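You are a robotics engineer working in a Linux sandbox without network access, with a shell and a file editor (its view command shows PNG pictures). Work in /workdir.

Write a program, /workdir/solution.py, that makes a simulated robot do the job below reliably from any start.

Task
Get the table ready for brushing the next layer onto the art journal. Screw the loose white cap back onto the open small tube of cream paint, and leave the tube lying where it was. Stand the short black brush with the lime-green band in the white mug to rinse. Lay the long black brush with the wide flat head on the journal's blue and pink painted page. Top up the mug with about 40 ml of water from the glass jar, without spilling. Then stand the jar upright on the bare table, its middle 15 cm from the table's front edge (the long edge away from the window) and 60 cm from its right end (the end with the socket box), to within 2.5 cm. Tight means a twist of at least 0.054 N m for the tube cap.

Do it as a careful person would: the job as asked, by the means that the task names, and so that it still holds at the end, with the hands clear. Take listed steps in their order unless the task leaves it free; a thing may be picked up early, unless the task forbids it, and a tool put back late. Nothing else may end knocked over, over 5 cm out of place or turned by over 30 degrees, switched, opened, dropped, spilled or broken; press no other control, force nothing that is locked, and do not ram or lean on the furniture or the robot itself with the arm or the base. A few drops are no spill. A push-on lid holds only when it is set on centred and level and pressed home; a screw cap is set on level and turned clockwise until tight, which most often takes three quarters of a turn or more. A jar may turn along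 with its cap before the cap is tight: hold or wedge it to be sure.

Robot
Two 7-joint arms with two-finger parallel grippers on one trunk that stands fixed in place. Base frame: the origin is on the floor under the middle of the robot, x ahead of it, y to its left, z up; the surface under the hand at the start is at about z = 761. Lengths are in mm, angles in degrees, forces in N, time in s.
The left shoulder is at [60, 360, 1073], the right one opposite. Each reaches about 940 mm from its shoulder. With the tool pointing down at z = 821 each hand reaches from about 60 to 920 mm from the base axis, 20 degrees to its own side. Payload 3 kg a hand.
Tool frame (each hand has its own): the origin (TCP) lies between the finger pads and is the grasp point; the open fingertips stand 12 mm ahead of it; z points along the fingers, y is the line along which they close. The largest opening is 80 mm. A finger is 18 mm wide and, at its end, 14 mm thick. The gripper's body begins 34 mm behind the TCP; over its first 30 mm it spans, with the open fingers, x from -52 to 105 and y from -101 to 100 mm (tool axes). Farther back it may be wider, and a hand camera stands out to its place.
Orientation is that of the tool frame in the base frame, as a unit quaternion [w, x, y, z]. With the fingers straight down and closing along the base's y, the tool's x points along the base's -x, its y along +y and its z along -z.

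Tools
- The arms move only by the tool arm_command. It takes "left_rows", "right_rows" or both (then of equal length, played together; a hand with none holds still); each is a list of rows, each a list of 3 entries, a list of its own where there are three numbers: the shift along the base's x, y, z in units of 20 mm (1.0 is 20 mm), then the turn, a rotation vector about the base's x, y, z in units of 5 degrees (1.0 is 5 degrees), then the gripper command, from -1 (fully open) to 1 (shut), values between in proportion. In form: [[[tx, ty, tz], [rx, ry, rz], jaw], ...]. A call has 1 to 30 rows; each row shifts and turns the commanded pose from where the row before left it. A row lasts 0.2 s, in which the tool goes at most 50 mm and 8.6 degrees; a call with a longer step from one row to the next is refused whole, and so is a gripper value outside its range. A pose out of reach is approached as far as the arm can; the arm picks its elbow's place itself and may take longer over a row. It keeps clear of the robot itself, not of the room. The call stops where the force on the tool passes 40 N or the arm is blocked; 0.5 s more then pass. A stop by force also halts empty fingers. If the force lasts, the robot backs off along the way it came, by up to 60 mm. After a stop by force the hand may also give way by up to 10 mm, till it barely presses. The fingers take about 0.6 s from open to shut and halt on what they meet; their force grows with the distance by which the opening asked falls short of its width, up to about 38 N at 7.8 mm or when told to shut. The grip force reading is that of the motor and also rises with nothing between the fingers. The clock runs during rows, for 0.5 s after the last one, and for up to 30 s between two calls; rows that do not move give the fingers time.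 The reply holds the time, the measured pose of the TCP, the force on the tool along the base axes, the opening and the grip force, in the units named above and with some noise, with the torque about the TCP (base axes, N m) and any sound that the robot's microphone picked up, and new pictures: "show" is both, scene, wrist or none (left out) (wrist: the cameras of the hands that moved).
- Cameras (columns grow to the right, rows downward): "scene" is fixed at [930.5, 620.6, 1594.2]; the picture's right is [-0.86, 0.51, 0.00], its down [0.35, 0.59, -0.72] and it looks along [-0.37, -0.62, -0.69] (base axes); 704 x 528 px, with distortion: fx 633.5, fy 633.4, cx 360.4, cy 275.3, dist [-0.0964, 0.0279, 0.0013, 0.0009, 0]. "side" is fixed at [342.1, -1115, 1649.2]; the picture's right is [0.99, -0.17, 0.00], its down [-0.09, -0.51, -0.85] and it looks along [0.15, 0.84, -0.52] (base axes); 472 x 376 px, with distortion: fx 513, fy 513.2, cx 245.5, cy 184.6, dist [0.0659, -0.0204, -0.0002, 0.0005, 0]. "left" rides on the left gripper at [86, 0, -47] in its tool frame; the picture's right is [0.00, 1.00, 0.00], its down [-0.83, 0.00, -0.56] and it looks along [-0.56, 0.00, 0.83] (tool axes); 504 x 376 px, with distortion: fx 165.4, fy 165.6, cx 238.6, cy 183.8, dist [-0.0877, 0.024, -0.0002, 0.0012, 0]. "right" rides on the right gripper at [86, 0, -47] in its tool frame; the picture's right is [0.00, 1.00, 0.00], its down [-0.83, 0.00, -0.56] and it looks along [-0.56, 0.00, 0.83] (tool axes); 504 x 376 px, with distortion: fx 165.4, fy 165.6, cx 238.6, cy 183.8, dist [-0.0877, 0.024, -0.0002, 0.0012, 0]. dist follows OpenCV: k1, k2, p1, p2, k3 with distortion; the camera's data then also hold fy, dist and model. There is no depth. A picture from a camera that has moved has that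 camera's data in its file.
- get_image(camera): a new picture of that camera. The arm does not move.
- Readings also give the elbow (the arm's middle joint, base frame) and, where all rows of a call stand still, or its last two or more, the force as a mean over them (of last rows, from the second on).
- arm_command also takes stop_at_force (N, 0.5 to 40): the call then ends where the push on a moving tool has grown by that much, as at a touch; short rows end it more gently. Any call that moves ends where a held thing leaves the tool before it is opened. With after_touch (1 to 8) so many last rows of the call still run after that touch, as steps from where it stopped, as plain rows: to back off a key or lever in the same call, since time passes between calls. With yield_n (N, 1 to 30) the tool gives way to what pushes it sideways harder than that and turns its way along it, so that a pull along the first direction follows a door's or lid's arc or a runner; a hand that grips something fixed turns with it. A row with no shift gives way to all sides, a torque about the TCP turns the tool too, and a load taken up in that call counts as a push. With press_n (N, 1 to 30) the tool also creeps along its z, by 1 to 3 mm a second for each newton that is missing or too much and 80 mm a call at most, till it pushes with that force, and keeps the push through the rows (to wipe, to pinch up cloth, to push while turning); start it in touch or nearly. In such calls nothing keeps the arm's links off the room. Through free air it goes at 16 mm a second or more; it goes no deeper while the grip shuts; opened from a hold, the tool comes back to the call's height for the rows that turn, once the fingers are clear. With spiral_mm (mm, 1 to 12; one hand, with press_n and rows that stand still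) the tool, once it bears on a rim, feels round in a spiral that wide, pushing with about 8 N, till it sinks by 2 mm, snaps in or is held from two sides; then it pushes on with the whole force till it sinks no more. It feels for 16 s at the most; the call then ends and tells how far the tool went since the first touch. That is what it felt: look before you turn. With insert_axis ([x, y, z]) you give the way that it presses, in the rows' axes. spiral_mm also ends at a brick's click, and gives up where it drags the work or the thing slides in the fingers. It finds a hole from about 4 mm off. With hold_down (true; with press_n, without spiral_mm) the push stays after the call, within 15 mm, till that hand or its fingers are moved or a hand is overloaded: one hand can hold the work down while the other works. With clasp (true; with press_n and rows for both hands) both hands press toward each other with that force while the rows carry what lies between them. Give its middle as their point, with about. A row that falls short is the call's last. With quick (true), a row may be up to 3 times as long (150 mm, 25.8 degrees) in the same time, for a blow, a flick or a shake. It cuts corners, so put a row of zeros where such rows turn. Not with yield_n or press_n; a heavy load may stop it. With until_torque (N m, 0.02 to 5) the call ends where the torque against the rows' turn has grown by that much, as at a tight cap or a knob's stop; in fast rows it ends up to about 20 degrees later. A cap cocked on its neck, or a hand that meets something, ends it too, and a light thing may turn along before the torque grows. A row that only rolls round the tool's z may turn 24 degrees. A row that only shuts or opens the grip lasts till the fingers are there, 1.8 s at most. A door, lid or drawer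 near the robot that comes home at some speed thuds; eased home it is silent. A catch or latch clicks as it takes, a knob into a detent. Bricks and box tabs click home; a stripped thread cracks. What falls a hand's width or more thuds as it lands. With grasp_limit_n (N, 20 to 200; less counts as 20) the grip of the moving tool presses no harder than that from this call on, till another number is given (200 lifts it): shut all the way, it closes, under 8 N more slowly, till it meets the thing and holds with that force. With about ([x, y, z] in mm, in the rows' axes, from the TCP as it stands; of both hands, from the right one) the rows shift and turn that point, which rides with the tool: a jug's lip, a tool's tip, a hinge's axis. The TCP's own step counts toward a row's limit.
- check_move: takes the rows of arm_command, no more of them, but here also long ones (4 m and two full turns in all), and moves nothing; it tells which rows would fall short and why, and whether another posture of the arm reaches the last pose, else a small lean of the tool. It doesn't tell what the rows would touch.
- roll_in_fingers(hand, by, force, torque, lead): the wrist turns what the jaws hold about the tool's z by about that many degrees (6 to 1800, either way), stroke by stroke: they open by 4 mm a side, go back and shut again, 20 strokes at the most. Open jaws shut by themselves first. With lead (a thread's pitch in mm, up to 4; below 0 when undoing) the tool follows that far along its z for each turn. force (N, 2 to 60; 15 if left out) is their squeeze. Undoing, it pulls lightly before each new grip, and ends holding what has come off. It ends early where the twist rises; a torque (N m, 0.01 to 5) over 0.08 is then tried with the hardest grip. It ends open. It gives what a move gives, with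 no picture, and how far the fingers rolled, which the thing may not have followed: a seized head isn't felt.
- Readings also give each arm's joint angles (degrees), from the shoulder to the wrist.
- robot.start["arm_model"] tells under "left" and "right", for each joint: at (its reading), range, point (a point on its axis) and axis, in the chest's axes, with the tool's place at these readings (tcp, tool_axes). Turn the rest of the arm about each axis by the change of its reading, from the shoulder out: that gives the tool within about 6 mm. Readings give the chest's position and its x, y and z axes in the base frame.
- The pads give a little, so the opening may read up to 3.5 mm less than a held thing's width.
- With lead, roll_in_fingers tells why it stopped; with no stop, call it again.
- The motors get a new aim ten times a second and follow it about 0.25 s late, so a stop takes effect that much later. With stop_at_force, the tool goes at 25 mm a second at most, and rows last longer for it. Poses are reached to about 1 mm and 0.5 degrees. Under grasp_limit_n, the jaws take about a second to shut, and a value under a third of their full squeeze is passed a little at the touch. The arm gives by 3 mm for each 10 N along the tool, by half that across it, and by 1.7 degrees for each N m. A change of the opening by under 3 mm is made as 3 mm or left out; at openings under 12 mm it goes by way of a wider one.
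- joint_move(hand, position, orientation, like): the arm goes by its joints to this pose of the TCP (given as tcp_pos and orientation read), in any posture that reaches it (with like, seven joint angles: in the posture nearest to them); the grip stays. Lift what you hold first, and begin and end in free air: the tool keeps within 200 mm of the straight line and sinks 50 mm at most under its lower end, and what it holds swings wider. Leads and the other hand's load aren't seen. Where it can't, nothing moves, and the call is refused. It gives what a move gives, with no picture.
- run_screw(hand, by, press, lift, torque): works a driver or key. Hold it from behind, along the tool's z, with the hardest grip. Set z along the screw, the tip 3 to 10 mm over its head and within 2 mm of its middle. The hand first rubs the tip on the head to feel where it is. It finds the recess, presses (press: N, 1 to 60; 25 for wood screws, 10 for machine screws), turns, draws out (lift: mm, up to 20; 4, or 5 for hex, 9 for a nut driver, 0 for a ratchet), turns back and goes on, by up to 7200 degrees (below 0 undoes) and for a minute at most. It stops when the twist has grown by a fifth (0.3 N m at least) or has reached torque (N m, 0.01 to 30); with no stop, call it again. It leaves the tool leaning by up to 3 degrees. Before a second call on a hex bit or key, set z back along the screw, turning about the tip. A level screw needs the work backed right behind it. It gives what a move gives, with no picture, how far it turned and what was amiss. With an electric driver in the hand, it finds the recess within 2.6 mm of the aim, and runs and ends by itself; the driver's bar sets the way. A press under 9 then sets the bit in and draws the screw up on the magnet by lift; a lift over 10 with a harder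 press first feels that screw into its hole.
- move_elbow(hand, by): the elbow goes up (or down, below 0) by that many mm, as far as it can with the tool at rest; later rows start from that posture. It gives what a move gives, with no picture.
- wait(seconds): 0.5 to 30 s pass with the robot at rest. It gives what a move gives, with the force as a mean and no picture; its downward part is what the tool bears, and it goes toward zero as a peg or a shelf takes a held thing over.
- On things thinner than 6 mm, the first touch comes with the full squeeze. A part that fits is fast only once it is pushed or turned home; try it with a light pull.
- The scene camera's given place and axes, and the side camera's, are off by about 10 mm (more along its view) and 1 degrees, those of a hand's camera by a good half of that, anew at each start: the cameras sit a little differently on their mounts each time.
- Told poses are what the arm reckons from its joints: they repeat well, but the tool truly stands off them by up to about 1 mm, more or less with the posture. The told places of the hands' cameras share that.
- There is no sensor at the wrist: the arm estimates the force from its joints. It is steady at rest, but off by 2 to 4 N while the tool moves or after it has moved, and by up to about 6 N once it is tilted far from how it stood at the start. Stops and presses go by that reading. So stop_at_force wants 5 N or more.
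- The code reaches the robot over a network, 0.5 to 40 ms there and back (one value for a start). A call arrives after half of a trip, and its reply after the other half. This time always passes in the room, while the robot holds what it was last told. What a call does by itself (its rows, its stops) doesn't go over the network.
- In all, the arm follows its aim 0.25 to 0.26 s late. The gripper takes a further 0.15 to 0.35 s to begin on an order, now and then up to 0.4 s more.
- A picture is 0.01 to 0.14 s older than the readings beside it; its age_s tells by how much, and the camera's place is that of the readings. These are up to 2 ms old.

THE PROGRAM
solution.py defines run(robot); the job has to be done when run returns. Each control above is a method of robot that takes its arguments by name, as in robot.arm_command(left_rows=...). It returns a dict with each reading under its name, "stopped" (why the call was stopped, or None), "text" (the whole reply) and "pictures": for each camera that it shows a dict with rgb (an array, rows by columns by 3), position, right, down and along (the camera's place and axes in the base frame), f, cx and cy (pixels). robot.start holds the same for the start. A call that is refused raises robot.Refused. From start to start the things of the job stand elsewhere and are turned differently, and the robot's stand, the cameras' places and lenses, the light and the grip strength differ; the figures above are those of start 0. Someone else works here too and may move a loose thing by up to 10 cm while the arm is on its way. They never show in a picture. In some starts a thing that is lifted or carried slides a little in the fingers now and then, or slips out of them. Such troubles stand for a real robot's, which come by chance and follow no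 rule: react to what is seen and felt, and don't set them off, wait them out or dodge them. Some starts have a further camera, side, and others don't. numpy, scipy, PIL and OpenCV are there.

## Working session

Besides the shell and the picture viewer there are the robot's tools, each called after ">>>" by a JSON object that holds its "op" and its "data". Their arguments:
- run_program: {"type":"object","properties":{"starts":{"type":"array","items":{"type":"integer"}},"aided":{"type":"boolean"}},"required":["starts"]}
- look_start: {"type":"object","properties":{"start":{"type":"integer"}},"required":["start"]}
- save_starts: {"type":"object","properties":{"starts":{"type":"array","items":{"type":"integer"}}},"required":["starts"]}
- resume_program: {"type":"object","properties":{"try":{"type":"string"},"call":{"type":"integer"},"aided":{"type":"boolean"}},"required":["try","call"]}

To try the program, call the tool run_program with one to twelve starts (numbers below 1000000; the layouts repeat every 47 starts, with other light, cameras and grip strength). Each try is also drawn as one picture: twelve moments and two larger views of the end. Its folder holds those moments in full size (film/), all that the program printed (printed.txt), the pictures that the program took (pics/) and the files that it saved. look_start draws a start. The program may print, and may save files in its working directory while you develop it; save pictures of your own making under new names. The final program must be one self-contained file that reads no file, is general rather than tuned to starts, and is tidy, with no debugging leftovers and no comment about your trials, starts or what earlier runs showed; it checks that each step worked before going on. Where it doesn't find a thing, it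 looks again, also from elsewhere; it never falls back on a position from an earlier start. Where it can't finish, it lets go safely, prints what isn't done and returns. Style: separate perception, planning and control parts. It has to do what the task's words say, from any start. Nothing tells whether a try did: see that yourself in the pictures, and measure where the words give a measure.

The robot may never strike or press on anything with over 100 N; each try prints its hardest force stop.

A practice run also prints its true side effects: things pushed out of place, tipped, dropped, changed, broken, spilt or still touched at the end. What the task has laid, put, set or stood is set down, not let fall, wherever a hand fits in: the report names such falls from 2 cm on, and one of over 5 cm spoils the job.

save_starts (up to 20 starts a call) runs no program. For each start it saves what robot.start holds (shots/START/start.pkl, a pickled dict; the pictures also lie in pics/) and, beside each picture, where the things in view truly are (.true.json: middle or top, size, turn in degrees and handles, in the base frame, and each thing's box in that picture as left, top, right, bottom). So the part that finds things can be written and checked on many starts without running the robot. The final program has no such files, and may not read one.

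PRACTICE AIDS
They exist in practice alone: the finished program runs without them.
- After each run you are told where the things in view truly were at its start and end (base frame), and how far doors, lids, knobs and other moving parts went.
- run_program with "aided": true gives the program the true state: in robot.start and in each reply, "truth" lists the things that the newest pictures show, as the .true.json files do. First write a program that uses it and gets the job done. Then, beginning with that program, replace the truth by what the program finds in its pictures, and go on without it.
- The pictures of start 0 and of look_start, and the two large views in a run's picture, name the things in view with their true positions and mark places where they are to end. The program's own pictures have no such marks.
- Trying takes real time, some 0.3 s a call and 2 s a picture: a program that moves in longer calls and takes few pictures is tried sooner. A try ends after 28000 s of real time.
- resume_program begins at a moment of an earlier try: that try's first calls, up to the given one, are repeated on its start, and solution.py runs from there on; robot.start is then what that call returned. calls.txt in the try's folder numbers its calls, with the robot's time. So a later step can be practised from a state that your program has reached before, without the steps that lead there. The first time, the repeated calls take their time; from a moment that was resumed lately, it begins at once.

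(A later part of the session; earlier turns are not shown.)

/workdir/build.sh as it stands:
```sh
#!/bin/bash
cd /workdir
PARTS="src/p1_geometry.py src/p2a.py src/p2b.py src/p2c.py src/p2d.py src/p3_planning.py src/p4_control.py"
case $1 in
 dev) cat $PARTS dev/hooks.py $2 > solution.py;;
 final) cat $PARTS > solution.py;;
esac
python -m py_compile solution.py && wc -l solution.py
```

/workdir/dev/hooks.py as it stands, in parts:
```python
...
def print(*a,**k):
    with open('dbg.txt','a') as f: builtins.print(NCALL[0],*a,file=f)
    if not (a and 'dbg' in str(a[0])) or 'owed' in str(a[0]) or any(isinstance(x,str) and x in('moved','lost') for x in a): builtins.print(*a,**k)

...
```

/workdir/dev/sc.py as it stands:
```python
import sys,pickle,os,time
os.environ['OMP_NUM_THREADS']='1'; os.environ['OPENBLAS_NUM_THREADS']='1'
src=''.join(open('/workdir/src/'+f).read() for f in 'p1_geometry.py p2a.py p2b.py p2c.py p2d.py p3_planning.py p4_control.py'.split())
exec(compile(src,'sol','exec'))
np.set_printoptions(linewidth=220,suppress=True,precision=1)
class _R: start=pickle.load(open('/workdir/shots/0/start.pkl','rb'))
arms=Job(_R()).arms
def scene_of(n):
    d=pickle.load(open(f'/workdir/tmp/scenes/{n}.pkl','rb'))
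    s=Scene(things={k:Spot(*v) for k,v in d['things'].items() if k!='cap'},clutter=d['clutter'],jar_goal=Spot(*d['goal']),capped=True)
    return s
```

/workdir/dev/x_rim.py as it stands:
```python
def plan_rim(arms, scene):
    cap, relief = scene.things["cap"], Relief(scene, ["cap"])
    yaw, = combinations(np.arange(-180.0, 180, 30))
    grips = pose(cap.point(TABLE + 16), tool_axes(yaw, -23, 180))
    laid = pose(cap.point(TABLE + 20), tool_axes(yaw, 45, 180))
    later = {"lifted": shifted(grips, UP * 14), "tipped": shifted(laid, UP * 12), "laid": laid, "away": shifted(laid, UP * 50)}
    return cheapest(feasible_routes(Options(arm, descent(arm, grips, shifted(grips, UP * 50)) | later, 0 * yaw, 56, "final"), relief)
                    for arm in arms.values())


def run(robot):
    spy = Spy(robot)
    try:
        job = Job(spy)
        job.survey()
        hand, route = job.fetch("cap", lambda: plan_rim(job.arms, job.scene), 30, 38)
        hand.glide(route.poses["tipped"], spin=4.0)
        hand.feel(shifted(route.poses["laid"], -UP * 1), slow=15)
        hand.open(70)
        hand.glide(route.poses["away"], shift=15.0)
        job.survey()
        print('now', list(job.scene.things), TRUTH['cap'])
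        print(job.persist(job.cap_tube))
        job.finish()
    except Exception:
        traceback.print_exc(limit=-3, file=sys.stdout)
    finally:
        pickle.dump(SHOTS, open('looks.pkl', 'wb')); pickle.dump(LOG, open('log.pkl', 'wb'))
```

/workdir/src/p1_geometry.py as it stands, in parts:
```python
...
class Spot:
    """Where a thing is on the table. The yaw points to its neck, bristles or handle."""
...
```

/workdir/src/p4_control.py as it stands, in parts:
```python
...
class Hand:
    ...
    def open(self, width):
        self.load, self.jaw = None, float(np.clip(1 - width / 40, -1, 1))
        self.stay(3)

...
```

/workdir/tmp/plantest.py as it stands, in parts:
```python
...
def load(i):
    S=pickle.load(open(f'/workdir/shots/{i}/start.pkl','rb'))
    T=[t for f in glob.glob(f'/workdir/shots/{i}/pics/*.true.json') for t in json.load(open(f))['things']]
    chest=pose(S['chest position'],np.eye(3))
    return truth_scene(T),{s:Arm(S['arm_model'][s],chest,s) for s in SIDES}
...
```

```bash
cd /workdir && sed -i 's/TABLE + 16), tool_axes(yaw, -23, 180)/TABLE + 15.5), tool_axes(yaw, -20, 180)/; s/TABLE + 20), tool_axes(yaw, 45, 180)/TABLE + 28), tool_axes(yaw, 50, 180)/; s/-UP \* 1), slow=15/-UP * 6), slow=15/' dev/x_rim.py && python - <<'E'
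exec(open('/workdir/dev/sc.py').read())
exec(open('/workdir/dev/x_rim.py').read().split('def run')[0])
for n in (0,1,2,3):
    s=scene_of(n); d=pickle.load(open(f'/workdir/tmp/scenes/{n}.pkl','rb')); s.things['cap']=Spot(*d['things']['cap']); r=plan_rim(arms,s); print(n, s.things['cap'], r and (r.side,r.cost))
E
./build.sh dev dev/x_rim.py
```

```text
0 Spot(x=400.4, y=38.3, yaw=0.0) ('left', np.float64(0.0))
1 Spot(x=448.9, y=-9.400000000000002, yaw=0.0) ('left', np.float64(0.0))
2 Spot(x=401.5, y=-9.600000000000001, yaw=0.0) ('left', np.float64(0.0))
3 Spot(x=401.2, y=38.8, yaw=0.0) ('left', np.float64(0.0))
2539 solution.py
```

>>> {"op": "run_program", "data": {"starts": [0,2], "aided": true}}

```text
start 0: the program ran to its end; ended at 623 s after 315 calls; force stops 0; side effects: none; picture: runs/056_start0/film.png
truly, at the start (base frame, mm): small cream paint tube middle [430.0, 180.0, 772.0], turned -90.0 degrees; lime-banded brush middle [638.0, 29.0, 766.0], turned 1.0 degrees; rinsing mug middle [902.0, 108.0, 810.0], turned -10.0 degrees; wide flat brush middle [841.0, -218.0, 767.0], turned 156.0 degrees; art journal middle [667.0, 122.0, 766.0], turned -89.0 degrees; water jar middle [872.0, -33.0, 825.0], turned 26.0 degrees; table front top [345.0, 100.0, 760.0], turned -90.0 degrees; heat tool switch middle [736.0, -371.0, 816.0], slid to 0.0 (shut 0.0, open 12.0); wide flat brush bristles middle [736.0, -171.0, 766.0], turned to 0.1 degrees (shut -45.0, open 45.0); heat tool middle [742.0, -371.0, 786.0], turned 2.0 degrees; red paint dab middle [663.0, -71.0, 765.0], slid to -0.0 (shut 0.0, open 1.0); pink paint dab middle [636.0, -71.0, 765.0], slid to -0.0 (shut 0.0, open 1.0); peach paint dab middle [615.0, -68.0, 765.0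], slid to -0.0 (shut 0.0, open 1.0); paint palette middle [659.0, -56.0, 762.0], turned -92.0 degrees; cream paint dab middle [589.0, -62.0, 765.0], slid to -0.0 (shut 0.0, open 1.0); clip lever middle [670.0, 201.0, 777.0], turned to -1.5 degrees (shut -31.0, open 30.0)
truly, at the end (base frame, mm): small cream paint tube middle [431.0, 180.0, 772.0], turned -90.0 degrees; lime-banded brush middle [638.0, 29.0, 766.0], turned 1.0 degrees; rinsing mug middle [902.0, 108.0, 810.0], turned -10.0 degrees; wide flat brush middle [841.0, -218.0, 767.0], turned 156.0 degrees; art journal middle [667.0, 122.0, 766.0], turned -89.0 degrees; water jar middle [872.0, -33.0, 825.0], turned 26.0 degrees; table front top [345.0, 100.0, 760.0], turned -90.0 degrees; white canvas board middle [562.0, 630.0, 761.0], turned -87.0 degrees; ribbon offcut middle [573.0, 371.0, 762.0], its own corners [[555.0, 388.0, 762.0], [579.0, 349.0, 762.0], [591.0, 355.0, 762.0], [568.0, 393.0, 762.0]], 100% lying open
truly, parts that move: heat tool switch slides from 0 (shut) to 12 (open) mm: 0 at the start, 0 to 0 on the way, 0 at the end; wide flat brush bristles turns from -45 (shut) to 45 (open) degrees: 0.1 at the start, 0.1 to 0.1 on the way, 0.1 at the end; red paint dab slides from 0 (shut) to 1 (open) mm: -0 at the start, -0 to -0 on the way, -0 at the end; pink paint dab slides from 0 (shut) to 1 (open) mm: -0 at the start, -0 to -0 on the way, -0 at the end; peach paint dab slides from 0 (shut) to 1 (open) mm: -0 at the start, -0 to -0 on the way, -0 at the end; cream paint dab slides from 0 (shut) to 1 (open) mm: -0 at the start, -0 to -0 on the way, -0 at the end; clip lever turns from -31 (shut) to 30 (open) degrees: -1.5 at the start, -1.5 to -1.5 on the way, -1.5 at the end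; painted page turns from 0 (shut) to 180 (open) degrees: -0 at the start, -0 to -0 on the way, -0 at the end
now ['page', 'mug', 'jar', 'tube', 'tipped cap', 'long brush', 'short brush'] {'name': 'tube cap', 'centre': [400.0, 42.0, 778.0], 'size': [36.0, 36.0, 19.0], 'yaw': -60.0, 'tilt': 90, 'foot_top_z': [754.0, 802.0]}
  STOP 300 roll_in_fingers the twist at the wrist rose to the torque asked for
True

start 2: the program ran to its end; ended at 605 s after 315 calls; force stops 0; side effects: none; picture: runs/056_start2/film.png
truly, at the start (base frame, mm): small cream paint tube middle [430.0, 130.0, 772.0], turned -90.0 degrees; lime-banded brush middle [638.0, -21.0, 766.0], turned 1.0 degrees; rinsing mug middle [874.0, -20.0, 810.0], turned -89.0 degrees; wide flat brush middle [534.0, -258.0, 767.0], turned 52.0 degrees; art journal middle [667.0, 72.0, 766.0], turned -89.0 degrees; water jar middle [689.0, -269.0, 825.0], turned 54.0 degrees; table front top [345.0, 50.0, 760.0], turned -90.0 degrees; clip lever middle [670.0, 151.0, 777.0], turned to -1.5 degrees (shut -31.0, open 30.0); bulldog clip middle [669.0, 160.0, 769.0], turned -89.0 degrees; painted page middle [667.0, 73.0, 771.0], turned to -0.0 degrees (shut 0.0, open 180.0); large pink paint tube middle [682.0, 237.0, 774.0], turned -82.0 degrees; tube cap middle [743.0, 208.0, 779.0], turned 100.0 degrees; pink grid ruler middle [524.0, 179.0, 762.0], turned -91.0 degrees; large peach paint tube middle [686.0, 290.0, 774.0], turned -90.0 degrees; nozzle cap middle [774.0, 251.0, 783.0], turned -82.0 degrees; small red paint tube middle [808.0, 220.0, 770.0], turned 100.0 degrees
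truly, at the end (base frame, mm): small cream paint tube middle [430.0, 129.0, 772.0], turned -91.0 degrees; lime-banded brush middle [638.0, -21.0, 766.0], turned 1.0 degrees; rinsing mug middle [874.0, -20.0, 810.0], turned -89.0 degrees; wide flat brush middle [534.0, -258.0, 767.0], turned 52.0 degrees; art journal middle [667.0, 72.0, 766.0], turned -89.0 degrees; water jar middle [689.0, -269.0, 825.0], turned 54.0 degrees; table front top [345.0, 50.0, 760.0], turned -90.0 degrees; white canvas board middle [562.0, 580.0, 761.0], turned -87.0 degrees
truly, parts that move: clip lever turns from -31 (shut) to 30 (open) degrees: -1.5 at the start, -1.5 to -1.5 on the way, -1.5 at the end; painted page turns from 0 (shut) to 180 (open) degrees: -0 at the start, -0 to -0 on the way, -0 at the end; lime-banded brush bristles turns from -45 (shut) to 45 (open) degrees: 0.1 at the start, 0.1 to 0.1 on the way, 0.1 at the end; wide flat brush bristles turns from -45 (shut) to 45 (open) degrees: 0.1 at the start, 0.1 to 0.1 on the way, 0.1 at the end; cream paint dab slides from 0 (shut) to 1 (open) mm: -0 at the start, -0 to -0 on the way, -0 at the end; peach paint dab slides from 0 (shut) to 1 (open) mm: -0 at the start, -0 to -0 on the way, -0 at the end; pink paint dab slides from 0 (shut) to 1 (open) mm: -0 at the start, -0 to -0 on the way, -0 at the end; red paint dab slides from 0 (shut) to 1 (open) mm: -0 at the start, -0 to -0 on the way, -0 at the end
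now ['page', 'mug', 'jar', 'tube', 'tipped cap', 'long brush', 'short brush'] {'name': 'tube cap', 'centre': [401.0, -9.0, 778.0], 'size': [36.0, 36.0, 19.0], 'yaw': -90.0, 'tilt': 90, 'foot_top_z': [760.0, 796.0]}
  STOP 300 roll_in_fingers the twist at the wrist rose to the torque asked for
  dbg follow relocate mug lost Spot(x=855.2, y=-19.7, yaw=0.0)
True
```

```bash
cd /workdir && ./build.sh dev
```

```text
2509 solution.py
```

>>> {"op": "run_program", "data": {"starts": [128,129,130,131,132,133,134,135,136,137,138,139], "aided": true}}

```text
start 128: the program ran to its end; ended at 896 s after 518 calls; force stops 0; side effects: none; picture: runs/057_start128/film.png
truly, at the start (base frame, mm): small cream paint tube middle [480.0, 80.0, 772.0], turned -90.0 degrees; lime-banded brush middle [688.0, -71.0, 766.0], turned 1.0 degrees; rinsing mug middle [936.0, -119.0, 810.0], turned -104.0 degrees; wide flat brush middle [796.0, -277.0, 767.0], turned -2.0 degrees; art journal middle [717.0, 22.0, 766.0], turned -89.0 degrees; water jar middle [966.0, -247.0, 825.0], turned 62.0 degrees; table front top [395.0, 0.0, 760.0], turned -90.0 degrees; pink grid ruler middle [574.0, 129.0, 762.0], turned -91.0 degrees; ribbon offcut middle [623.0, 271.0, 762.0], its own corners [[605.0, 288.0, 762.0], [628.0, 250.0, 762.0], [641.0, 255.0, 762.0], [618.0, 293.0, 762.0]], 100% lying open; large pink paint tube middle [732.0, 187.0, 774.0], turned -82.0 degrees; clip lever middle [720.0, 101.0, 777.0], turned to -1.5 degrees (shut -31.0, open 30.0); large peach paint tube middle [736.0, 240.0, 774.0], turned -90.0 degrees; bulldog clip middle [719.0, 110.0, 769.0], turned -89.0 degrees; cream paint dab middle [639.0, -162.0, 765.0], slid to -0.0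 (shut 0.0, open 1.0); tube cap middle [450.0, -60.0, 769.0], turned -90.0 degrees; peach paint dab middle [665.0, -168.0, 765.0], slid to -0.0 (shut 0.0, open 1.0)
truly, at the end (base frame, mm): small cream paint tube middle [476.0, 79.0, 772.0], turned -90.0 degrees; lime-banded brush middle [918.0, -93.0, 843.0], turned -89.0 degrees; rinsing mug middle [936.0, -119.0, 810.0], turned -104.0 degrees; wide flat brush middle [706.0, 25.0, 777.0], turned 24.0 degrees; art journal middle [718.0, 22.0, 766.0], turned -89.0 degrees; water jar middle [420.0, -247.0, 824.0], turned 143.0 degrees; table front top [395.0, 0.0, 760.0], turned -90.0 degrees; white canvas board middle [612.0, 530.0, 761.0], turned -87.0 degrees
truly, parts that move: clip lever turns from -31 (shut) to 30 (open) degrees: -1.5 at the start, -31 to -1.4 on the way, -1.5 at the end; cream paint dab slides from 0 (shut) to 1 (open) mm: -0 at the start, -0 to -0 on the way, -0 at the end; peach paint dab slides from 0 (shut) to 1 (open) mm: -0 at the start, -0 to -0 on the way, -0 at the end; painted page turns from 0 (shut) to 180 (open) degrees: -0 at the start, -0 to -0 on the way, -0 at the end; pink paint dab slides from 0 (shut) to 1 (open) mm: -0 at the start, -0 to -0 on the way, -0 at the end; red paint dab slides from 0 (shut) to 1 (open) mm: -0 at the start, -0 to -0 on the way, -0 at the end; heat tool switch slides from 0 (shut) to 12 (open) mm: 0 at the start, 0 to 0 on the way, 0 at the end; wide flat brush bristles turns from -45 (shut) to 45 (open) degrees: 0.1 at the start, -2.5 to 0.1 on the way, 0.1 at the end
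  STOP 92 roll_in_fingers the twist at the wrist rose to the torque asked for
  SOUND 127 heard: thud
  STOP 127 arm_command stopped in row 8 (right hand): the held thing left the tool; the commanded pose is now the measured one
trouble: the short brush slipped out of the fingers
  STOP 227 arm_command stopped in row 5 (right hand): the held thing left the tool; the commanded pose is now the measured one
trouble: the long brush slipped out of the fingers
  dbg owed 40.0 218.9
  dbg owed 6.1 185.0
trouble: the jar has swivelled between the pads
  dbg owed 4.4 183.3
all done
cpu 112

start 129: the program ran to its end; ended at 488 s after 277 calls; force stops 0; side effects: none; picture: runs/057_start129/film.png
truly, at the start (base frame, mm): small cream paint tube middle [430.0, 80.0, 772.0], turned -90.0 degrees; lime-banded brush middle [534.0, -90.0, 766.0], turned 4.0 degrees; rinsing mug middle [931.0, -61.0, 810.0], turned 7.0 degrees; wide flat brush middle [652.0, -308.0, 767.0], turned -2.0 degrees; art journal middle [667.0, 22.0, 766.0], turned -89.0 degrees; water jar middle [859.0, -312.0, 825.0], turned 22.0 degrees; table front top [345.0, 0.0, 760.0], turned -90.0 degrees; heat tool switch middle [736.0, -471.0, 816.0], slid to 0.0 (shut 0.0, open 12.0); clip lever middle [670.0, 101.0, 777.0], turned to -1.5 degrees (shut -31.0, open 30.0); bulldog clip middle [669.0, 110.0, 769.0], turned -89.0 degrees; pink grid ruler middle [524.0, 129.0, 762.0], turned -91.0 degrees; cream paint dab middle [589.0, -162.0, 765.0], slid to -0.0 (shut 0.0, open 1.0); painted page middle [667.0, 23.0, 771.0], turned to -0.0 degrees (shut 0.0, open 180.0); peach paint dab middle [615.0, -168.0, 765.0], slid to -0.0 (shut 0.0, open 1.0); pink paint dab middle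 [636.0, -171.0, 765.0], slid to -0.0 (shut 0.0, open 1.0); large pink paint tube middle [682.0, 187.0, 774.0], turned -82.0 degrees
truly, at the end (base frame, mm): small cream paint tube middle [430.0, 79.0, 772.0], turned -90.0 degrees; lime-banded brush middle [936.0, -57.0, 843.0], turned -94.0 degrees; rinsing mug middle [931.0, -61.0, 810.0], turned 7.0 degrees; wide flat brush middle [659.0, 18.0, 777.0], turned 30.0 degrees; art journal middle [667.0, 22.0, 766.0], turned -89.0 degrees; water jar middle [371.0, -244.0, 824.0], turned 119.0 degrees; table front top [345.0, 0.0, 760.0], turned -90.0 degrees; white canvas board middle [562.0, 530.0, 761.0], turned -87.0 degrees; large white paint tube middle [578.0, 666.0, 773.0], turned -91.0 degrees
truly, parts that move: heat tool switch slides from 0 (shut) to 12 (open) mm: 0 at the start, 0 to 0 on the way, 0 at the end; clip lever turns from -31 (shut) to 30 (open) degrees: -1.5 at the start, -31 to -1.5 on the way, -1.5 at the end; cream paint dab slides from 0 (shut) to 1 (open) mm: -0 at the start, -0 to -0 on the way, -0 at the end; painted page turns from 0 (shut) to 180 (open) degrees: -0 at the start, -0 to -0 on the way, -0 at the end; peach paint dab slides from 0 (shut) to 1 (open) mm: -0 at the start, -0 to -0 on the way, -0 at the end; pink paint dab slides from 0 (shut) to 1 (open) mm: -0 at the start, -0 to -0 on the way, -0 at the end; lime-banded brush bristles turns from -45 (shut) to 45 (open) degrees: 0.1 at the start, -0.8 to 0.1 on the way, -0.4 at the end; wooden bristle brush bristles turns from -45 (shut) to 45 (open) degrees: 0 at the start, 0 to 0 on the way, 0 at the end
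  dbg follow relocate mug lost Spot(x=933.0999999999999, y=-78.0, yaw=96.0)
  STOP 92 roll_in_fingers the twist at the wrist rose to the torque asked for
  dbg owed 40.0 215.5
  dbg owed -2.4 173.1
all done
cpu 53

start 130: the program ran to its end; ended at 673 s after 374 calls; force stops 0; side effects: none; picture: runs/057_start130/film.png
truly, at the start (base frame, mm): small cream paint tube middle [430.0, 130.0, 772.0], turned -90.0 degrees; lime-banded brush middle [883.0, 6.0, 766.0], turned 160.0 degrees; rinsing mug middle [911.0, -185.0, 810.0], turned -145.0 degrees; wide flat brush middle [597.0, -191.0, 767.0], turned 0.0 degrees; art journal middle [667.0, 72.0, 766.0], turned -89.0 degrees; water jar middle [631.0, -270.0, 825.0], turned -57.0 degrees; table front top [345.0, 50.0, 760.0], turned -90.0 degrees; pink grid ruler middle [524.0, 179.0, 762.0], turned -91.0 degrees; clip lever middle [670.0, 151.0, 777.0], turned to -1.5 degrees (shut -31.0, open 30.0); bulldog clip middle [669.0, 160.0, 769.0], turned -89.0 degrees; heat tool switch middle [736.0, -421.0, 816.0], slid to 0.0 (shut 0.0, open 12.0); painted page middle [667.0, 72.0, 771.0], turned to -0.0 degrees (shut 0.0, open 180.0); large pink paint tube middle [682.0, 237.0, 774.0], turned -82.0 degrees; ribbon offcut middle [573.0, 321.0, 762.0], its own corners [[555.0, 338.0, 762.0], [579.0, 299.0, 762.0], [591.0, 305.0, 762.0], [568.0, 343.0, 762.0]], 100% lying open; tube cap middle [743.0, 208.0, 779.0], turned 100.0 degrees; large peach paint tube middle [686.0, 290.0, 774.0], turned -90.0 degrees
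truly, at the end (base frame, mm): small cream paint tube middle [431.0, 130.0, 772.0], turned -90.0 degrees; lime-banded brush middle [911.0, -151.0, 843.0], turned -123.0 degrees; rinsing mug middle [911.0, -185.0, 810.0], turned -145.0 degrees; wide flat brush middle [661.0, 72.0, 777.0], turned 27.0 degrees; art journal middle [667.0, 72.0, 766.0], turned -89.0 degrees; water jar middle [374.0, -197.0, 824.0], turned -111.0 degrees; table front top [345.0, 50.0, 760.0], turned -90.0 degrees; white canvas board middle [562.0, 580.0, 761.0], turned -87.0 degrees
truly, parts that move: clip lever turns from -31 (shut) to 30 (open) degrees: -1.5 at the start, -31 to -1.5 on the way, -31 at the end; heat tool switch slides from 0 (shut) to 12 (open) mm: 0 at the start, 0 to 0 on the way, 0 at the end; painted page turns from 0 (shut) to 180 (open) degrees: -0 at the start, -0 to -0 on the way, -0 at the end; lime-banded brush bristles turns from -45 (shut) to 45 (open) degrees: 0.1 at the start, -0.4 to 0.1 on the way, -0.4 at the end; cream paint dab slides from 0 (shut) to 1 (open) mm: -0 at the start, -0 to -0 on the way, -0 at the end; peach paint dab slides from 0 (shut) to 1 (open) mm: -0 at the start, -0 to -0 on the way, -0 at the end; pink paint dab slides from 0 (shut) to 1 (open) mm: -0 at the start, -0 to -0 on the way, -0 at the end; red paint dab slides from 0 (shut) to 1 (open) mm: -0 at the start, -0 to -0 on the way, -0 at the end
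  STOP 92 roll_in_fingers the twist at the wrist rose to the torque asked for
  dbg follow relocate tube moved Spot(x=382.9, y=129.39999999999998, yaw=-2.9133447210041856)
trouble: the tube is not where it was put
  dbg owed 40.0 207.0
  dbg follow relocate jar lost Spot(x=630.8999999999999, y=-269.5, yaw=0.0)
  dbg owed 4.4 171.4
all done
cpu 88

start 131: the program ran to its end; ended at 621 s after 342 calls; force stops 0; side effects: none; picture: runs/057_start131/film.png
truly, at the start (base frame, mm): small cream paint tube middle [430.0, 180.0, 772.0], turned -90.0 degrees; lime-banded brush middle [638.0, 29.0, 766.0], turned 1.0 degrees; rinsing mug middle [859.0, 18.0, 810.0], turned 89.0 degrees; wide flat brush middle [629.0, -155.0, 767.0], turned -3.0 degrees; art journal middle [667.0, 122.0, 766.0], turned -89.0 degrees; water jar middle [918.0, -212.0, 825.0], turned -74.0 degrees; table front top [345.0, 100.0, 760.0], turned -90.0 degrees; ribbon offcut middle [573.0, 371.0, 762.0], its own corners [[555.0, 388.0, 762.0], [579.0, 349.0, 762.0], [591.0, 355.0, 762.0], [568.0, 393.0, 762.0]], 100% lying open; pink grid ruler middle [524.0, 229.0, 762.0], turned -91.0 degrees; large pink paint tube middle [682.0, 287.0, 774.0], turned -82.0 degrees; clip lever middle [670.0, 201.0, 777.0], turned to -1.5 degrees (shut -31.0, open 30.0); large peach paint tube middle [686.0, 340.0, 774.0], turned -90.0 degrees; bulldog clip middle [669.0, 210.0, 769.0], turned -89.0 degrees; tube cap middle [743.0, 258.0, 779.0], turned 100.0 degrees; nozzle cap middle [774.0, 300.0, 783.0], turned -82.0 degrees; nozzle cap middle [780.0, 340.0, 783.0], turned -90.0 degrees
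truly, at the end (base frame, mm): small cream paint tube middle [431.0, 179.0, 772.0], turned -91.0 degrees; lime-banded brush middle [888.0, 37.0, 843.0], turned -121.0 degrees; rinsing mug middle [859.0, 18.0, 810.0], turned 89.0 degrees; wide flat brush middle [680.0, 119.0, 777.0], turned -158.0 degrees; art journal middle [668.0, 122.0, 766.0], turned -89.0 degrees; water jar middle [373.0, -148.0, 824.0], turned 25.0 degrees; table front top [345.0, 100.0, 760.0], turned -90.0 degrees; white canvas board middle [562.0, 630.0, 761.0], turned -87.0 degrees; ribbon offcut middle [573.0, 371.0, 762.0], its own corners [[555.0, 388.0, 762.0], [579.0, 349.0, 762.0], [591.0, 355.0, 762.0], [568.0, 393.0, 762.0]], 100% lying open
truly, parts that move: clip lever turns from -31 (shut) to 30 (open) degrees: -1.5 at the start, -31 to -1.5 on the way, -31 at the end; painted page turns from 0 (shut) to 180 (open) degrees: -0 at the start, -0 to -0 on the way, -0 at the end; cream paint dab slides from 0 (shut) to 1 (open) mm: -0 at the start, -0 to -0 on the way, -0 at the end; lime-banded brush bristles turns from -45 (shut) to 45 (open) degrees: 0.1 at the start, -0.4 to 0.1 on the way, -0.4 at the end; peach paint dab slides from 0 (shut) to 1 (open) mm: -0 at the start, -0 to -0 on the way, -0 at the end; pink paint dab slides from 0 (shut) to 1 (open) mm: -0 at the start, -0 to -0 on the way, -0 at the end; red paint dab slides from 0 (shut) to 1 (open) mm: -0 at the start, -0 to -0 on the way, -0 at the end; wide flat brush bristles turns from -45 (shut) to 45 (open) degrees: 0.1 at the start, -0.6 to 0.1 on the way, 0.1 at the end
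  dbg follow relocate mug lost Spot(x=876.4000000000001, y=18.0, yaw=-180.0)
  STOP 92 roll_in_fingers the twist at the wrist rose to the torque asked for
  dbg owed 40.0 237.6
  dbg owed 7.8 205.3
  dbg follow relocate mug lost Spot(x=877.1000000000001, y=16.2, yaw=-180.0)
  dbg owed -9.2 188.4
all done
cpu 108

start 132: the program ran to its end; ended at 513 s after 280 calls; force stops 0; side effects: none; picture: runs/057_start132/film.png
truly, at the start (base frame, mm): small cream paint tube middle [480.0, 130.0, 772.0], turned -90.0 degrees; lime-banded brush middle [688.0, -21.0, 766.0], turned 1.0 degrees; rinsing mug middle [883.0, -45.0, 810.0], turned -100.0 degrees; wide flat brush middle [647.0, -191.0, 767.0], turned 0.0 degrees; art journal middle [717.0, 72.0, 766.0], turned -89.0 degrees; water jar middle [928.0, -213.0, 825.0], turned -74.0 degrees; table front top [395.0, 50.0, 760.0], turned -90.0 degrees; cream paint dab middle [639.0, -112.0, 765.0], slid to -0.0 (shut 0.0, open 1.0); peach paint dab middle [665.0, -118.0, 765.0], slid to -0.0 (shut 0.0, open 1.0); pink paint dab middle [686.0, -121.0, 765.0], slid to -0.0 (shut 0.0, open 1.0); red paint dab middle [713.0, -121.0, 765.0], slid to -0.0 (shut 0.0, open 1.0); clip lever middle [720.0, 151.0, 777.0], turned to -1.5 degrees (shut -31.0, open 30.0); heat tool switch middle [786.0, -421.0, 816.0], slid to 0.0 (shut 0.0, open 12.0); paint palette middle [709.0, -106.0, 762.0], turned -92.0 degrees; wide flat brush bristles middle [762.0, -192.0, 766.0], turned to 0.1 degrees (shut -45.0, open 45.0); tube cap middle [450.0, -10.0, 769.0], turned -90.0 degrees
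truly, at the end (base frame, mm): small cream paint tube middle [480.0, 128.0, 772.0], turned -90.0 degrees; lime-banded brush middle [870.0, -20.0, 843.0], turned -96.0 degrees; rinsing mug middle [883.0, -45.0, 810.0], turned -100.0 degrees; wide flat brush middle [727.0, 75.0, 777.0], turned -153.0 degrees; art journal middle [717.0, 72.0, 766.0], turned -89.0 degrees; water jar middle [421.0, -197.0, 824.0], turned 2.0 degrees; table front top [395.0, 50.0, 760.0], turned -90.0 degrees; white canvas board middle [612.0, 580.0, 761.0], turned -87.0 degrees
truly, parts that move: cream paint dab slides from 0 (shut) to 1 (open) mm: -0 at the start, -0 to -0 on the way, -0 at the end; peach paint dab slides from 0 (shut) to 1 (open) mm: -0 at the start, -0 to -0 on the way, -0 at the end; pink paint dab slides from 0 (shut) to 1 (open) mm: -0 at the start, -0 to -0 on the way, -0 at the end; red paint dab slides from 0 (shut) to 1 (open) mm: -0 at the start, -0 to -0 on the way, -0 at the end; clip lever turns from -31 (shut) to 30 (open) degrees: -1.5 at the start, -31 to -1.2 on the way, -31 at the end; heat tool switch slides from 0 (shut) to 12 (open) mm: 0 at the start, 0 to 0 on the way, 0 at the end; wide flat brush bristles turns from -45 (shut) to 45 (open) degrees: 0.1 at the start, -0.6 to 0.1 on the way, 0.1 at the end; painted page turns from 0 (shut) to 180 (open) degrees: -0 at the start, -0 to -0 on the way, -0 at the end
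  STOP 92 roll_in_fingers the twist at the wrist rose to the torque asked for
  dbg owed 40.0 181.6
  dbg owed -5.8 135.8
all done
cpu 62

start 133: the program ran to its end; ended at 667 s after 389 calls; force stops 0; side effects: none; picture: runs/057_start133/film.png
truly, at the start (base frame, mm): small cream paint tube middle [430.0, 180.0, 772.0], turned -90.0 degrees; lime-banded brush middle [638.0, 29.0, 766.0], turned 1.0 degrees; rinsing mug middle [909.0, 142.0, 810.0], turned 2.0 degrees; wide flat brush middle [624.0, -201.0, 767.0], turned 2.0 degrees; art journal middle [667.0, 122.0, 766.0], turned -89.0 degrees; water jar middle [932.0, -201.0, 825.0], turned -130.0 degrees; table front top [345.0, 100.0, 760.0], turned -90.0 degrees; clip lever middle [670.0, 201.0, 777.0], turned to -1.5 degrees (shut -31.0, open 30.0); bulldog clip middle [669.0, 210.0, 769.0], turned -89.0 degrees; large pink paint tube middle [682.0, 287.0, 774.0], turned -82.0 degrees; pink grid ruler middle [524.0, 229.0, 762.0], turned -91.0 degrees; heat tool switch middle [736.0, -371.0, 816.0], slid to 0.0 (shut 0.0, open 12.0); tube cap middle [743.0, 258.0, 779.0], turned 100.0 degrees; painted page middle [667.0, 122.0, 771.0], turned to -0.0 degrees (shut 0.0, open 180.0); large peach paint tube middle [686.0, 340.0, 774.0], turned -90.0 degrees; wide flat brush bristles middle [739.0, -197.0, 766.0], turned to 0.1 degrees (shut -45.0, open 45.0)
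truly, at the end (base frame, mm): small cream paint tube middle [430.0, 179.0, 772.0], turned -91.0 degrees; lime-banded brush middle [925.0, 140.0, 843.0], turned -125.0 degrees; rinsing mug middle [909.0, 142.0, 810.0], turned 2.0 degrees; wide flat brush middle [682.0, 120.0, 777.0], turned -159.0 degrees; art journal middle [667.0, 122.0, 766.0], turned -89.0 degrees; water jar middle [374.0, -146.0, 824.0], turned 14.0 degrees; table front top [345.0, 100.0, 760.0], turned -90.0 degrees; white canvas board middle [562.0, 630.0, 761.0], turned -87.0 degrees; ribbon offcut middle [573.0, 371.0, 762.0], its own corners [[555.0, 388.0, 762.0], [579.0, 349.0, 762.0], [591.0, 355.0, 762.0], [568.0, 393.0, 762.0]], 100% lying open
truly, parts that move: clip lever turns from -31 (shut) to 30 (open) degrees: -1.5 at the start, -31 to -1.2 on the way, -1.5 at the end; heat tool switch slides from 0 (shut) to 12 (open) mm: 0 at the start, 0 to 0 on the way, 0 at the end; painted page turns from 0 (shut) to 180 (open) degrees: -0 at the start, -0 to -0 on the way, -0 at the end; wide flat brush bristles turns from -45 (shut) to 45 (open) degrees: 0.1 at the start, -1.3 to 0.1 on the way, 0.1 at the end; cream paint dab slides from 0 (shut) to 1 (open) mm: -0 at the start, -0 to -0 on the way, -0 at the end; lime-banded brush bristles turns from -45 (shut) to 45 (open) degrees: 0.1 at the start, -0.7 to 0.1 on the way, -0.4 at the end; peach paint dab slides from 0 (shut) to 1 (open) mm: -0 at the start, -0 to -0 on the way, -0 at the end; pink paint dab slides from 0 (shut) to 1 (open) mm: -0 at the start, -0 to -0 on the way, -0 at the end
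  dbg follow relocate mug lost Spot(x=909.2, y=123.6, yaw=90.0)
  STOP 92 roll_in_fingers the twist at the wrist rose to the torque asked for
  dbg follow relocate mug lost Spot(x=909.2, y=123.6, yaw=90.0)
  dbg owed 40.0 191.8
  dbg follow relocate jar lost Spot(x=933.8, y=-201.0, yaw=0.0)
trouble: the jar is no longer where it was
  dbg owed 41.7 193.4
  dbg owed -4.1 147.6
all done
cpu 78

start 134: the program ran to its end; ended at 619 s after 343 calls; force stops 0; side effects: none; picture: runs/057_start134/film.png
truly, at the start (base frame, mm): small cream paint tube middle [430.0, 80.0, 772.0], turned -90.0 degrees; lime-banded brush middle [638.0, -71.0, 766.0], turned 1.0 degrees; rinsing mug middle [833.0, -95.0, 810.0], turned -100.0 degrees; wide flat brush middle [558.0, -315.0, 767.0], turned 31.0 degrees; art journal middle [667.0, 22.0, 766.0], turned -89.0 degrees; water jar middle [738.0, -277.0, 825.0], turned -12.0 degrees; table front top [345.0, 0.0, 760.0], turned -90.0 degrees; clip lever middle [670.0, 101.0, 777.0], turned to -1.5 degrees (shut -31.0, open 30.0); bulldog clip middle [669.0, 110.0, 769.0], turned -89.0 degrees; large pink paint tube middle [682.0, 187.0, 774.0], turned -82.0 degrees; pink grid ruler middle [524.0, 129.0, 762.0], turned -91.0 degrees; cream paint dab middle [589.0, -162.0, 765.0], slid to -0.0 (shut 0.0, open 1.0); tube cap middle [743.0, 158.0, 779.0], turned 100.0 degrees; large peach paint tube middle [686.0, 240.0, 774.0], turned -90.0 degrees; peach paint dab middle [615.0, -168.0, 765.0], slid to -0.0 (shut 0.0, open 1.0); painted page middle [667.0, 22.0, 771.0], turned to -0.0 degrees (shut 0.0, open 180.0)
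truly, at the end (base frame, mm): small cream paint tube middle [425.0, 78.0, 772.0], turned -90.0 degrees; lime-banded brush middle [808.0, -72.0, 843.0], turned -64.0 degrees; rinsing mug middle [833.0, -95.0, 810.0], turned -100.0 degrees; wide flat brush middle [660.0, 10.0, 777.0], turned 35.0 degrees; art journal middle [667.0, 24.0, 766.0], turned -88.0 degrees; water jar middle [373.0, -252.0, 824.0], turned 82.0 degrees; table front top [345.0, 0.0, 760.0], turned -90.0 degrees; white canvas board middle [562.0, 530.0, 761.0], turned -87.0 degrees; large white paint tube middle [578.0, 666.0, 773.0], turned -91.0 degrees
truly, parts that move: clip lever turns from -31 (shut) to 30 (open) degrees: -1.5 at the start, -31 to -1.2 on the way, -31 at the end; cream paint dab slides from 0 (shut) to 1 (open) mm: -0 at the start, -0 to -0 on the way, -0 at the end; peach paint dab slides from 0 (shut) to 1 (open) mm: -0 at the start, -0 to -0 on the way, -0 at the end; painted page turns from 0 (shut) to 180 (open) degrees: -0 at the start, -0 to -0 on the way, -0 at the end; wooden bristle brush bristles turns from -45 (shut) to 45 (open) degrees: 0 at the start, 0 to 0 on the way, 0 at the end; pink paint dab slides from 0 (shut) to 1 (open) mm: -0 at the start, -0 to -0 on the way, -0 at the end; wide flat brush bristles turns from -45 (shut) to 45 (open) degrees: 0.1 at the start, -0.3 to 0.1 on the way, 0.1 at the end; red paint dab slides from 0 (shut) to 1 (open) mm: -0 at the start, -0 to -0 on the way, -0 at the end
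  STOP 92 roll_in_fingers the twist at the wrist rose to the torque asked for
  STOP 162 arm_command stopped in row 6 (right hand): the held thing left the tool; the commanded pose is now the measured one
trouble: the long brush slipped out of the fingers
  dbg owed 40.0 218.9
  dbg owed -4.1 174.8
all done
cpu 78

start 135: the program ran to its end; ended at 849 s after 481 calls; force stops 0; side effects: none; picture: runs/057_start135/film.png
truly, at the start (base frame, mm): small cream paint tube middle [430.0, 180.0, 772.0], turned -90.0 degrees; lime-banded brush middle [613.0, 15.0, 766.0], turned 1.0 degrees; rinsing mug middle [910.0, 132.0, 810.0], turned 179.0 degrees; wide flat brush middle [557.0, -201.0, 767.0], turned -32.0 degrees; art journal middle [667.0, 122.0, 766.0], turned -89.0 degrees; water jar middle [724.0, -225.0, 825.0], turned 86.0 degrees; table front top [345.0, 100.0, 760.0], turned -90.0 degrees; pink grid ruler middle [524.0, 229.0, 762.0], turned -91.0 degrees; heat tool switch middle [736.0, -371.0, 816.0], slid to 0.0 (shut 0.0, open 12.0); wide flat brush bristles middle [655.0, -262.0, 766.0], turned to 0.1 degrees (shut -45.0, open 45.0); ribbon offcut middle [573.0, 371.0, 762.0], its own corners [[555.0, 388.0, 762.0], [578.0, 350.0, 762.0], [591.0, 355.0, 762.0], [568.0, 393.0, 762.0]], 100% lying open; clip lever middle [670.0, 201.0, 777.0], turned to -1.5 degrees (shut -31.0, open 30.0); heat tool middle [742.0, -370.0, 786.0], turned 2.0 degrees; bulldog clip middle [669.0, 210.0, 769.0], turned -89.0 degrees; large pink paint tube middle [682.0, 287.0, 774.0], turned -82.0 degrees; large peach paint tube middle [686.0, 340.0, 774.0], turned -90.0 degrees
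truly, at the end (base frame, mm): small cream paint tube middle [428.0, 180.0, 772.0], turned -90.0 degrees; lime-banded brush middle [930.0, 159.0, 843.0], turned -152.0 degrees; rinsing mug middle [910.0, 132.0, 810.0], turned 179.0 degrees; wide flat brush middle [671.0, 130.0, 777.0], turned -148.0 degrees; art journal middle [667.0, 123.0, 766.0], turned -88.0 degrees; water jar middle [370.0, -144.0, 824.0], turned 88.0 degrees; table front top [345.0, 100.0, 760.0], turned -90.0 degrees; white canvas board middle [562.0, 630.0, 761.0], turned -87.0 degrees; ribbon offcut middle [573.0, 371.0, 762.0], its own corners [[555.0, 388.0, 762.0], [578.0, 350.0, 762.0], [591.0, 355.0, 762.0], [568.0, 393.0, 762.0]], 100% lying open
truly, parts that move: heat tool switch slides from 0 (shut) to 12 (open) mm: 0 at the start, 0 to 0 on the way, 0 at the end; wide flat brush bristles turns from -45 (shut) to 45 (open) degrees: 0.1 at the start, -1.4 to 0.1 on the way, 0.1 at the end; clip lever turns from -31 (shut) to 30 (open) degrees: -1.5 at the start, -31 to -1.2 on the way, -31 at the end; painted page turns from 0 (shut) to 180 (open) degrees: -0 at the start, -0 to -0 on the way, -0 at the end; lime-banded brush bristles turns from -45 (shut) to 45 (open) degrees: 0.1 at the start, -0.4 to 0.1 on the way, -0.4 at the end; cream paint dab slides from 0 (shut) to 1 (open) mm: -0 at the start, -0 to -0 on the way, -0 at the end; peach paint dab slides from 0 (shut) to 1 (open) mm: -0 at the start, -0 to -0 on the way, -0 at the end; pink paint dab slides from 0 (shut) to 1 (open) mm: -0 at the start, -0 to -0 on the way, -0 at the end
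  STOP 61 arm_command stopped in row 8 (right hand): the held thing left the tool; the commanded pose is now the measured one
trouble: the cap slipped out of the fingers
  dbg follow relocate mug lost Spot(x=909.3, y=149.7, yaw=12.0)
  STOP 155 roll_in_fingers the twist at the wrist rose to the torque asked for
  SOUND 160 heard: thud
  STOP 160 arm_command stopped in row 21 (left hand): the held thing left the tool; the commanded pose is now the measured one
trouble: the tube slipped out of the fingers
  SOUND 290 heard: thud
  STOP 290 joint_move stopped (right hand): the held thing left the tool; the commanded pose is now the measured one
trouble: the long brush slipped out of the fingers
  dbg owed 40.0 227.4
  dbg owed -7.5 179.9
all done
cpu 106

start 136: the program ran to its end; ended at 547 s after 308 calls; force stops 0; side effects: none; picture: runs/057_start136/film.png
truly, at the start (base frame, mm): small cream paint tube middle [480.0, 230.0, 772.0], turned -90.0 degrees; lime-banded brush middle [688.0, 79.0, 766.0], turned 1.0 degrees; rinsing mug middle [939.0, 86.0, 810.0], turned -104.0 degrees; wide flat brush middle [647.0, -91.0, 767.0], turned 0.0 degrees; art journal middle [717.0, 172.0, 766.0], turned -89.0 degrees; water jar middle [925.0, -122.0, 825.0], turned -131.0 degrees; table front top [395.0, 150.0, 760.0], turned -90.0 degrees; pink grid ruler middle [574.0, 279.0, 762.0], turned -91.0 degrees; ribbon offcut middle [623.0, 421.0, 762.0], its own corners [[605.0, 438.0, 762.0], [629.0, 399.0, 762.0], [641.0, 404.0, 762.0], [618.0, 443.0, 762.0]], 100% lying open; clip lever middle [720.0, 251.0, 777.0], turned to -1.5 degrees (shut -31.0, open 30.0); bulldog clip middle [719.0, 260.0, 769.0], turned -89.0 degrees; large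 pink paint tube middle [732.0, 337.0, 774.0], turned -82.0 degrees; large peach paint tube middle [736.0, 390.0, 774.0], turned -90.0 degrees; tube cap middle [450.0, 90.0, 769.0], turned -90.0 degrees; cream paint dab middle [639.0, -12.0, 765.0], slid to -0.0 (shut 0.0, open 1.0); peach paint dab middle [665.0, -18.0, 765.0], slid to -0.0 (shut 0.0, open 1.0)
truly, at the end (base frame, mm): small cream paint tube middle [480.0, 230.0, 772.0], turned -91.0 degrees; lime-banded brush middle [936.0, 113.0, 850.0], turned -119.0 degrees; rinsing mug middle [939.0, 86.0, 810.0], turned -104.0 degrees; wide flat brush middle [710.0, 166.0, 777.0], turned 30.0 degrees; art journal middle [717.0, 171.0, 766.0], turned -89.0 degrees; water jar middle [423.0, -97.0, 824.0], turned 5.0 degrees; table front top [395.0, 150.0, 760.0], turned -90.0 degrees
truly, parts that move: clip lever turns from -31 (shut) to 30 (open) degrees: -1.5 at the start, -31 to -1.4 on the way, -31 at the end; cream paint dab slides from 0 (shut) to 1 (open) mm: -0 at the start, -0 to -0 on the way, -0 at the end; peach paint dab slides from 0 (shut) to 1 (open) mm: -0 at the start, -0 to -0 on the way, -0 at the end; painted page turns from 0 (shut) to 180 (open) degrees: -0 at the start, -0 to -0 on the way, -0 at the end; pink paint dab slides from 0 (shut) to 1 (open) mm: -0 at the start, -0 to -0 on the way, -0 at the end; red paint dab slides from 0 (shut) to 1 (open) mm: -0 at the start, -0 to -0 on the way, -0 at the end; lime-banded brush bristles turns from -45 (shut) to 45 (open) degrees: 0.1 at the start, -0.3 to 0.1 on the way, -0.2 at the end; wide flat brush bristles turns from -45 (shut) to 45 (open) degrees: 0.1 at the start, -2.8 to 0.1 on the way, 0.1 at the end
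  dbg follow relocate mug lost Spot(x=922.3, y=90.3, yaw=-15.0)
  STOP 92 roll_in_fingers the twist at the wrist rose to the torque asked for
  dbg owed 40.0 222.3
  dbg owed 1.0 183.3
all done
cpu 62

start 137: the program ran to its end; ended at 503 s after 283 calls; force stops 0; side effects: none; picture: runs/057_start137/film.png
truly, at the start (base frame, mm): small cream paint tube middle [430.0, 180.0, 772.0], turned -90.0 degrees; lime-banded brush middle [638.0, 29.0, 766.0], turned 1.0 degrees; rinsing mug middle [782.0, -157.0, 810.0], turned -85.0 degrees; wide flat brush middle [556.0, -155.0, 767.0], turned 2.0 degrees; art journal middle [667.0, 122.0, 766.0], turned -89.0 degrees; water jar middle [939.0, -219.0, 825.0], turned 111.0 degrees; table front top [345.0, 100.0, 760.0], turned -90.0 degrees; heat tool switch middle [736.0, -371.0, 816.0], slid to 0.0 (shut 0.0, open 12.0); heat tool middle [742.0, -371.0, 786.0], turned 2.0 degrees; pink grid ruler middle [524.0, 229.0, 762.0], turned -91.0 degrees; wide flat brush bristles middle [671.0, -151.0, 766.0], turned to 0.1 degrees (shut -45.0, open 45.0); clip lever middle [670.0, 201.0, 777.0], turned to -1.5 degrees (shut -31.0, open 30.0); tube cap middle [400.0, 40.0, 769.0], turned -90.0 degrees; painted page middle [667.0, 122.0, 771.0], turned to -0.0 degrees (shut 0.0, open 180.0); bulldog clip middle [669.0, 210.0, 769.0], turned -89.0 degrees; large pink paint tube middle [682.0, 287.0, 774.0], turned -82.0 degrees
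truly, at the end (base frame, mm): small cream paint tube middle [430.0, 179.0, 772.0], turned -91.0 degrees; lime-banded brush middle [763.0, -134.0, 846.0], turned -91.0 degrees; rinsing mug middle [782.0, -157.0, 810.0], turned -85.0 degrees; wide flat brush middle [677.0, 126.0, 777.0], turned -152.0 degrees; art journal middle [667.0, 122.0, 766.0], turned -89.0 degrees; water jar middle [369.0, -145.0, 824.0], turned -178.0 degrees; table front top [345.0, 100.0, 760.0], turned -90.0 degrees; white canvas board middle [562.0, 630.0, 761.0], turned -87.0 degrees; ribbon offcut middle [573.0, 371.0, 762.0], its own corners [[555.0, 388.0, 762.0], [579.0, 349.0, 762.0], [591.0, 355.0, 762.0], [568.0, 393.0, 762.0]], 100% lying open
truly, parts that move: heat tool switch slides from 0 (shut) to 12 (open) mm: 0 at the start, 0 to 0 on the way, 0 at the end; wide flat brush bristles turns from -45 (shut) to 45 (open) degrees: 0.1 at the start, -1.2 to 0.1 on the way, 0.1 at the end; clip lever turns from -31 (shut) to 30 (open) degrees: -1.5 at the start, -31 to -1.5 on the way, -31 at the end; painted page turns from 0 (shut) to 180 (open) degrees: -0 at the start, -0 to -0 on the way, -0 at the end; cream paint dab slides from 0 (shut) to 1 (open) mm: -0 at the start, -0 to -0 on the way, -0 at the end; lime-banded brush bristles turns from -45 (shut) to 45 (open) degrees: 0.1 at the start, -1.3 to 0.1 on the way, -0.3 at the end; peach paint dab slides from 0 (shut) to 1 (open) mm: -0 at the start, -0 to -0 on the way, -0 at the end; pink paint dab slides from 0 (shut) to 1 (open) mm: -0 at the start, -0 to -0 on the way, -0 at the end
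  STOP 96 roll_in_fingers the twist at the wrist rose to the torque asked for
  dbg owed 40.0 225.7
  dbg owed 1.0 186.7
all done
cpu 65

start 138: the program ran to its end; ended at 996 s after 560 calls; force stops 0; side effects: none; picture: runs/057_start138/film.png
truly, at the start (base frame, mm): small cream paint tube middle [430.0, 180.0, 772.0], turned -90.0 degrees; lime-banded brush middle [638.0, 29.0, 766.0], turned 1.0 degrees; rinsing mug middle [909.0, -84.0, 810.0], turned 177.0 degrees; wide flat brush middle [559.0, -193.0, 767.0], turned 41.0 degrees; art journal middle [667.0, 122.0, 766.0], turned -89.0 degrees; water jar middle [832.0, -233.0, 825.0], turned -139.0 degrees; table front top [345.0, 100.0, 760.0], turned -90.0 degrees; clip lever middle [670.0, 201.0, 777.0], turned to -1.5 degrees (shut -31.0, open 30.0); bulldog clip middle [669.0, 210.0, 769.0], turned -89.0 degrees; painted page middle [667.0, 123.0, 771.0], turned to -0.0 degrees (shut 0.0, open 180.0); wide flat brush bristles middle [646.0, -117.0, 766.0], turned to 0.1 degrees (shut -45.0, open 45.0); cream paint dab middle [589.0, -62.0, 765.0], slid to -0.0 (shut 0.0, open 1.0); tube cap middle [743.0, 258.0, 779.0], turned 100.0 degrees; large pink paint tube middle [682.0, 287.0, 774.0], turned -82.0 degrees; heat tool switch middle [736.0, -371.0, 816.0], slid to 0.0 (shut 0.0, open 12.0); peach paint dab middle [615.0, -68.0, 765.0], slid to -0.0 (shut 0.0, open 1.0)
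truly, at the end (base frame, mm): small cream paint tube middle [430.0, 179.0, 772.0], turned -91.0 degrees; lime-banded brush middle [907.0, -43.0, 843.0], turned -80.0 degrees; rinsing mug middle [912.0, -83.0, 810.0], turned -179.0 degrees; wide flat brush middle [678.0, 121.0, 777.0], turned -154.0 degrees; art journal middle [667.0, 122.0, 766.0], turned -89.0 degrees; water jar middle [375.0, -156.0, 824.0], turned -111.0 degrees; table front top [345.0, 100.0, 760.0], turned -90.0 degrees; white canvas board middle [562.0, 630.0, 761.0], turned -87.0 degrees; ribbon offcut middle [573.0, 371.0, 762.0], its own corners [[555.0, 388.0, 762.0], [578.0, 350.0, 762.0], [591.0, 355.0, 762.0], [568.0, 393.0, 762.0]], 100% lying open
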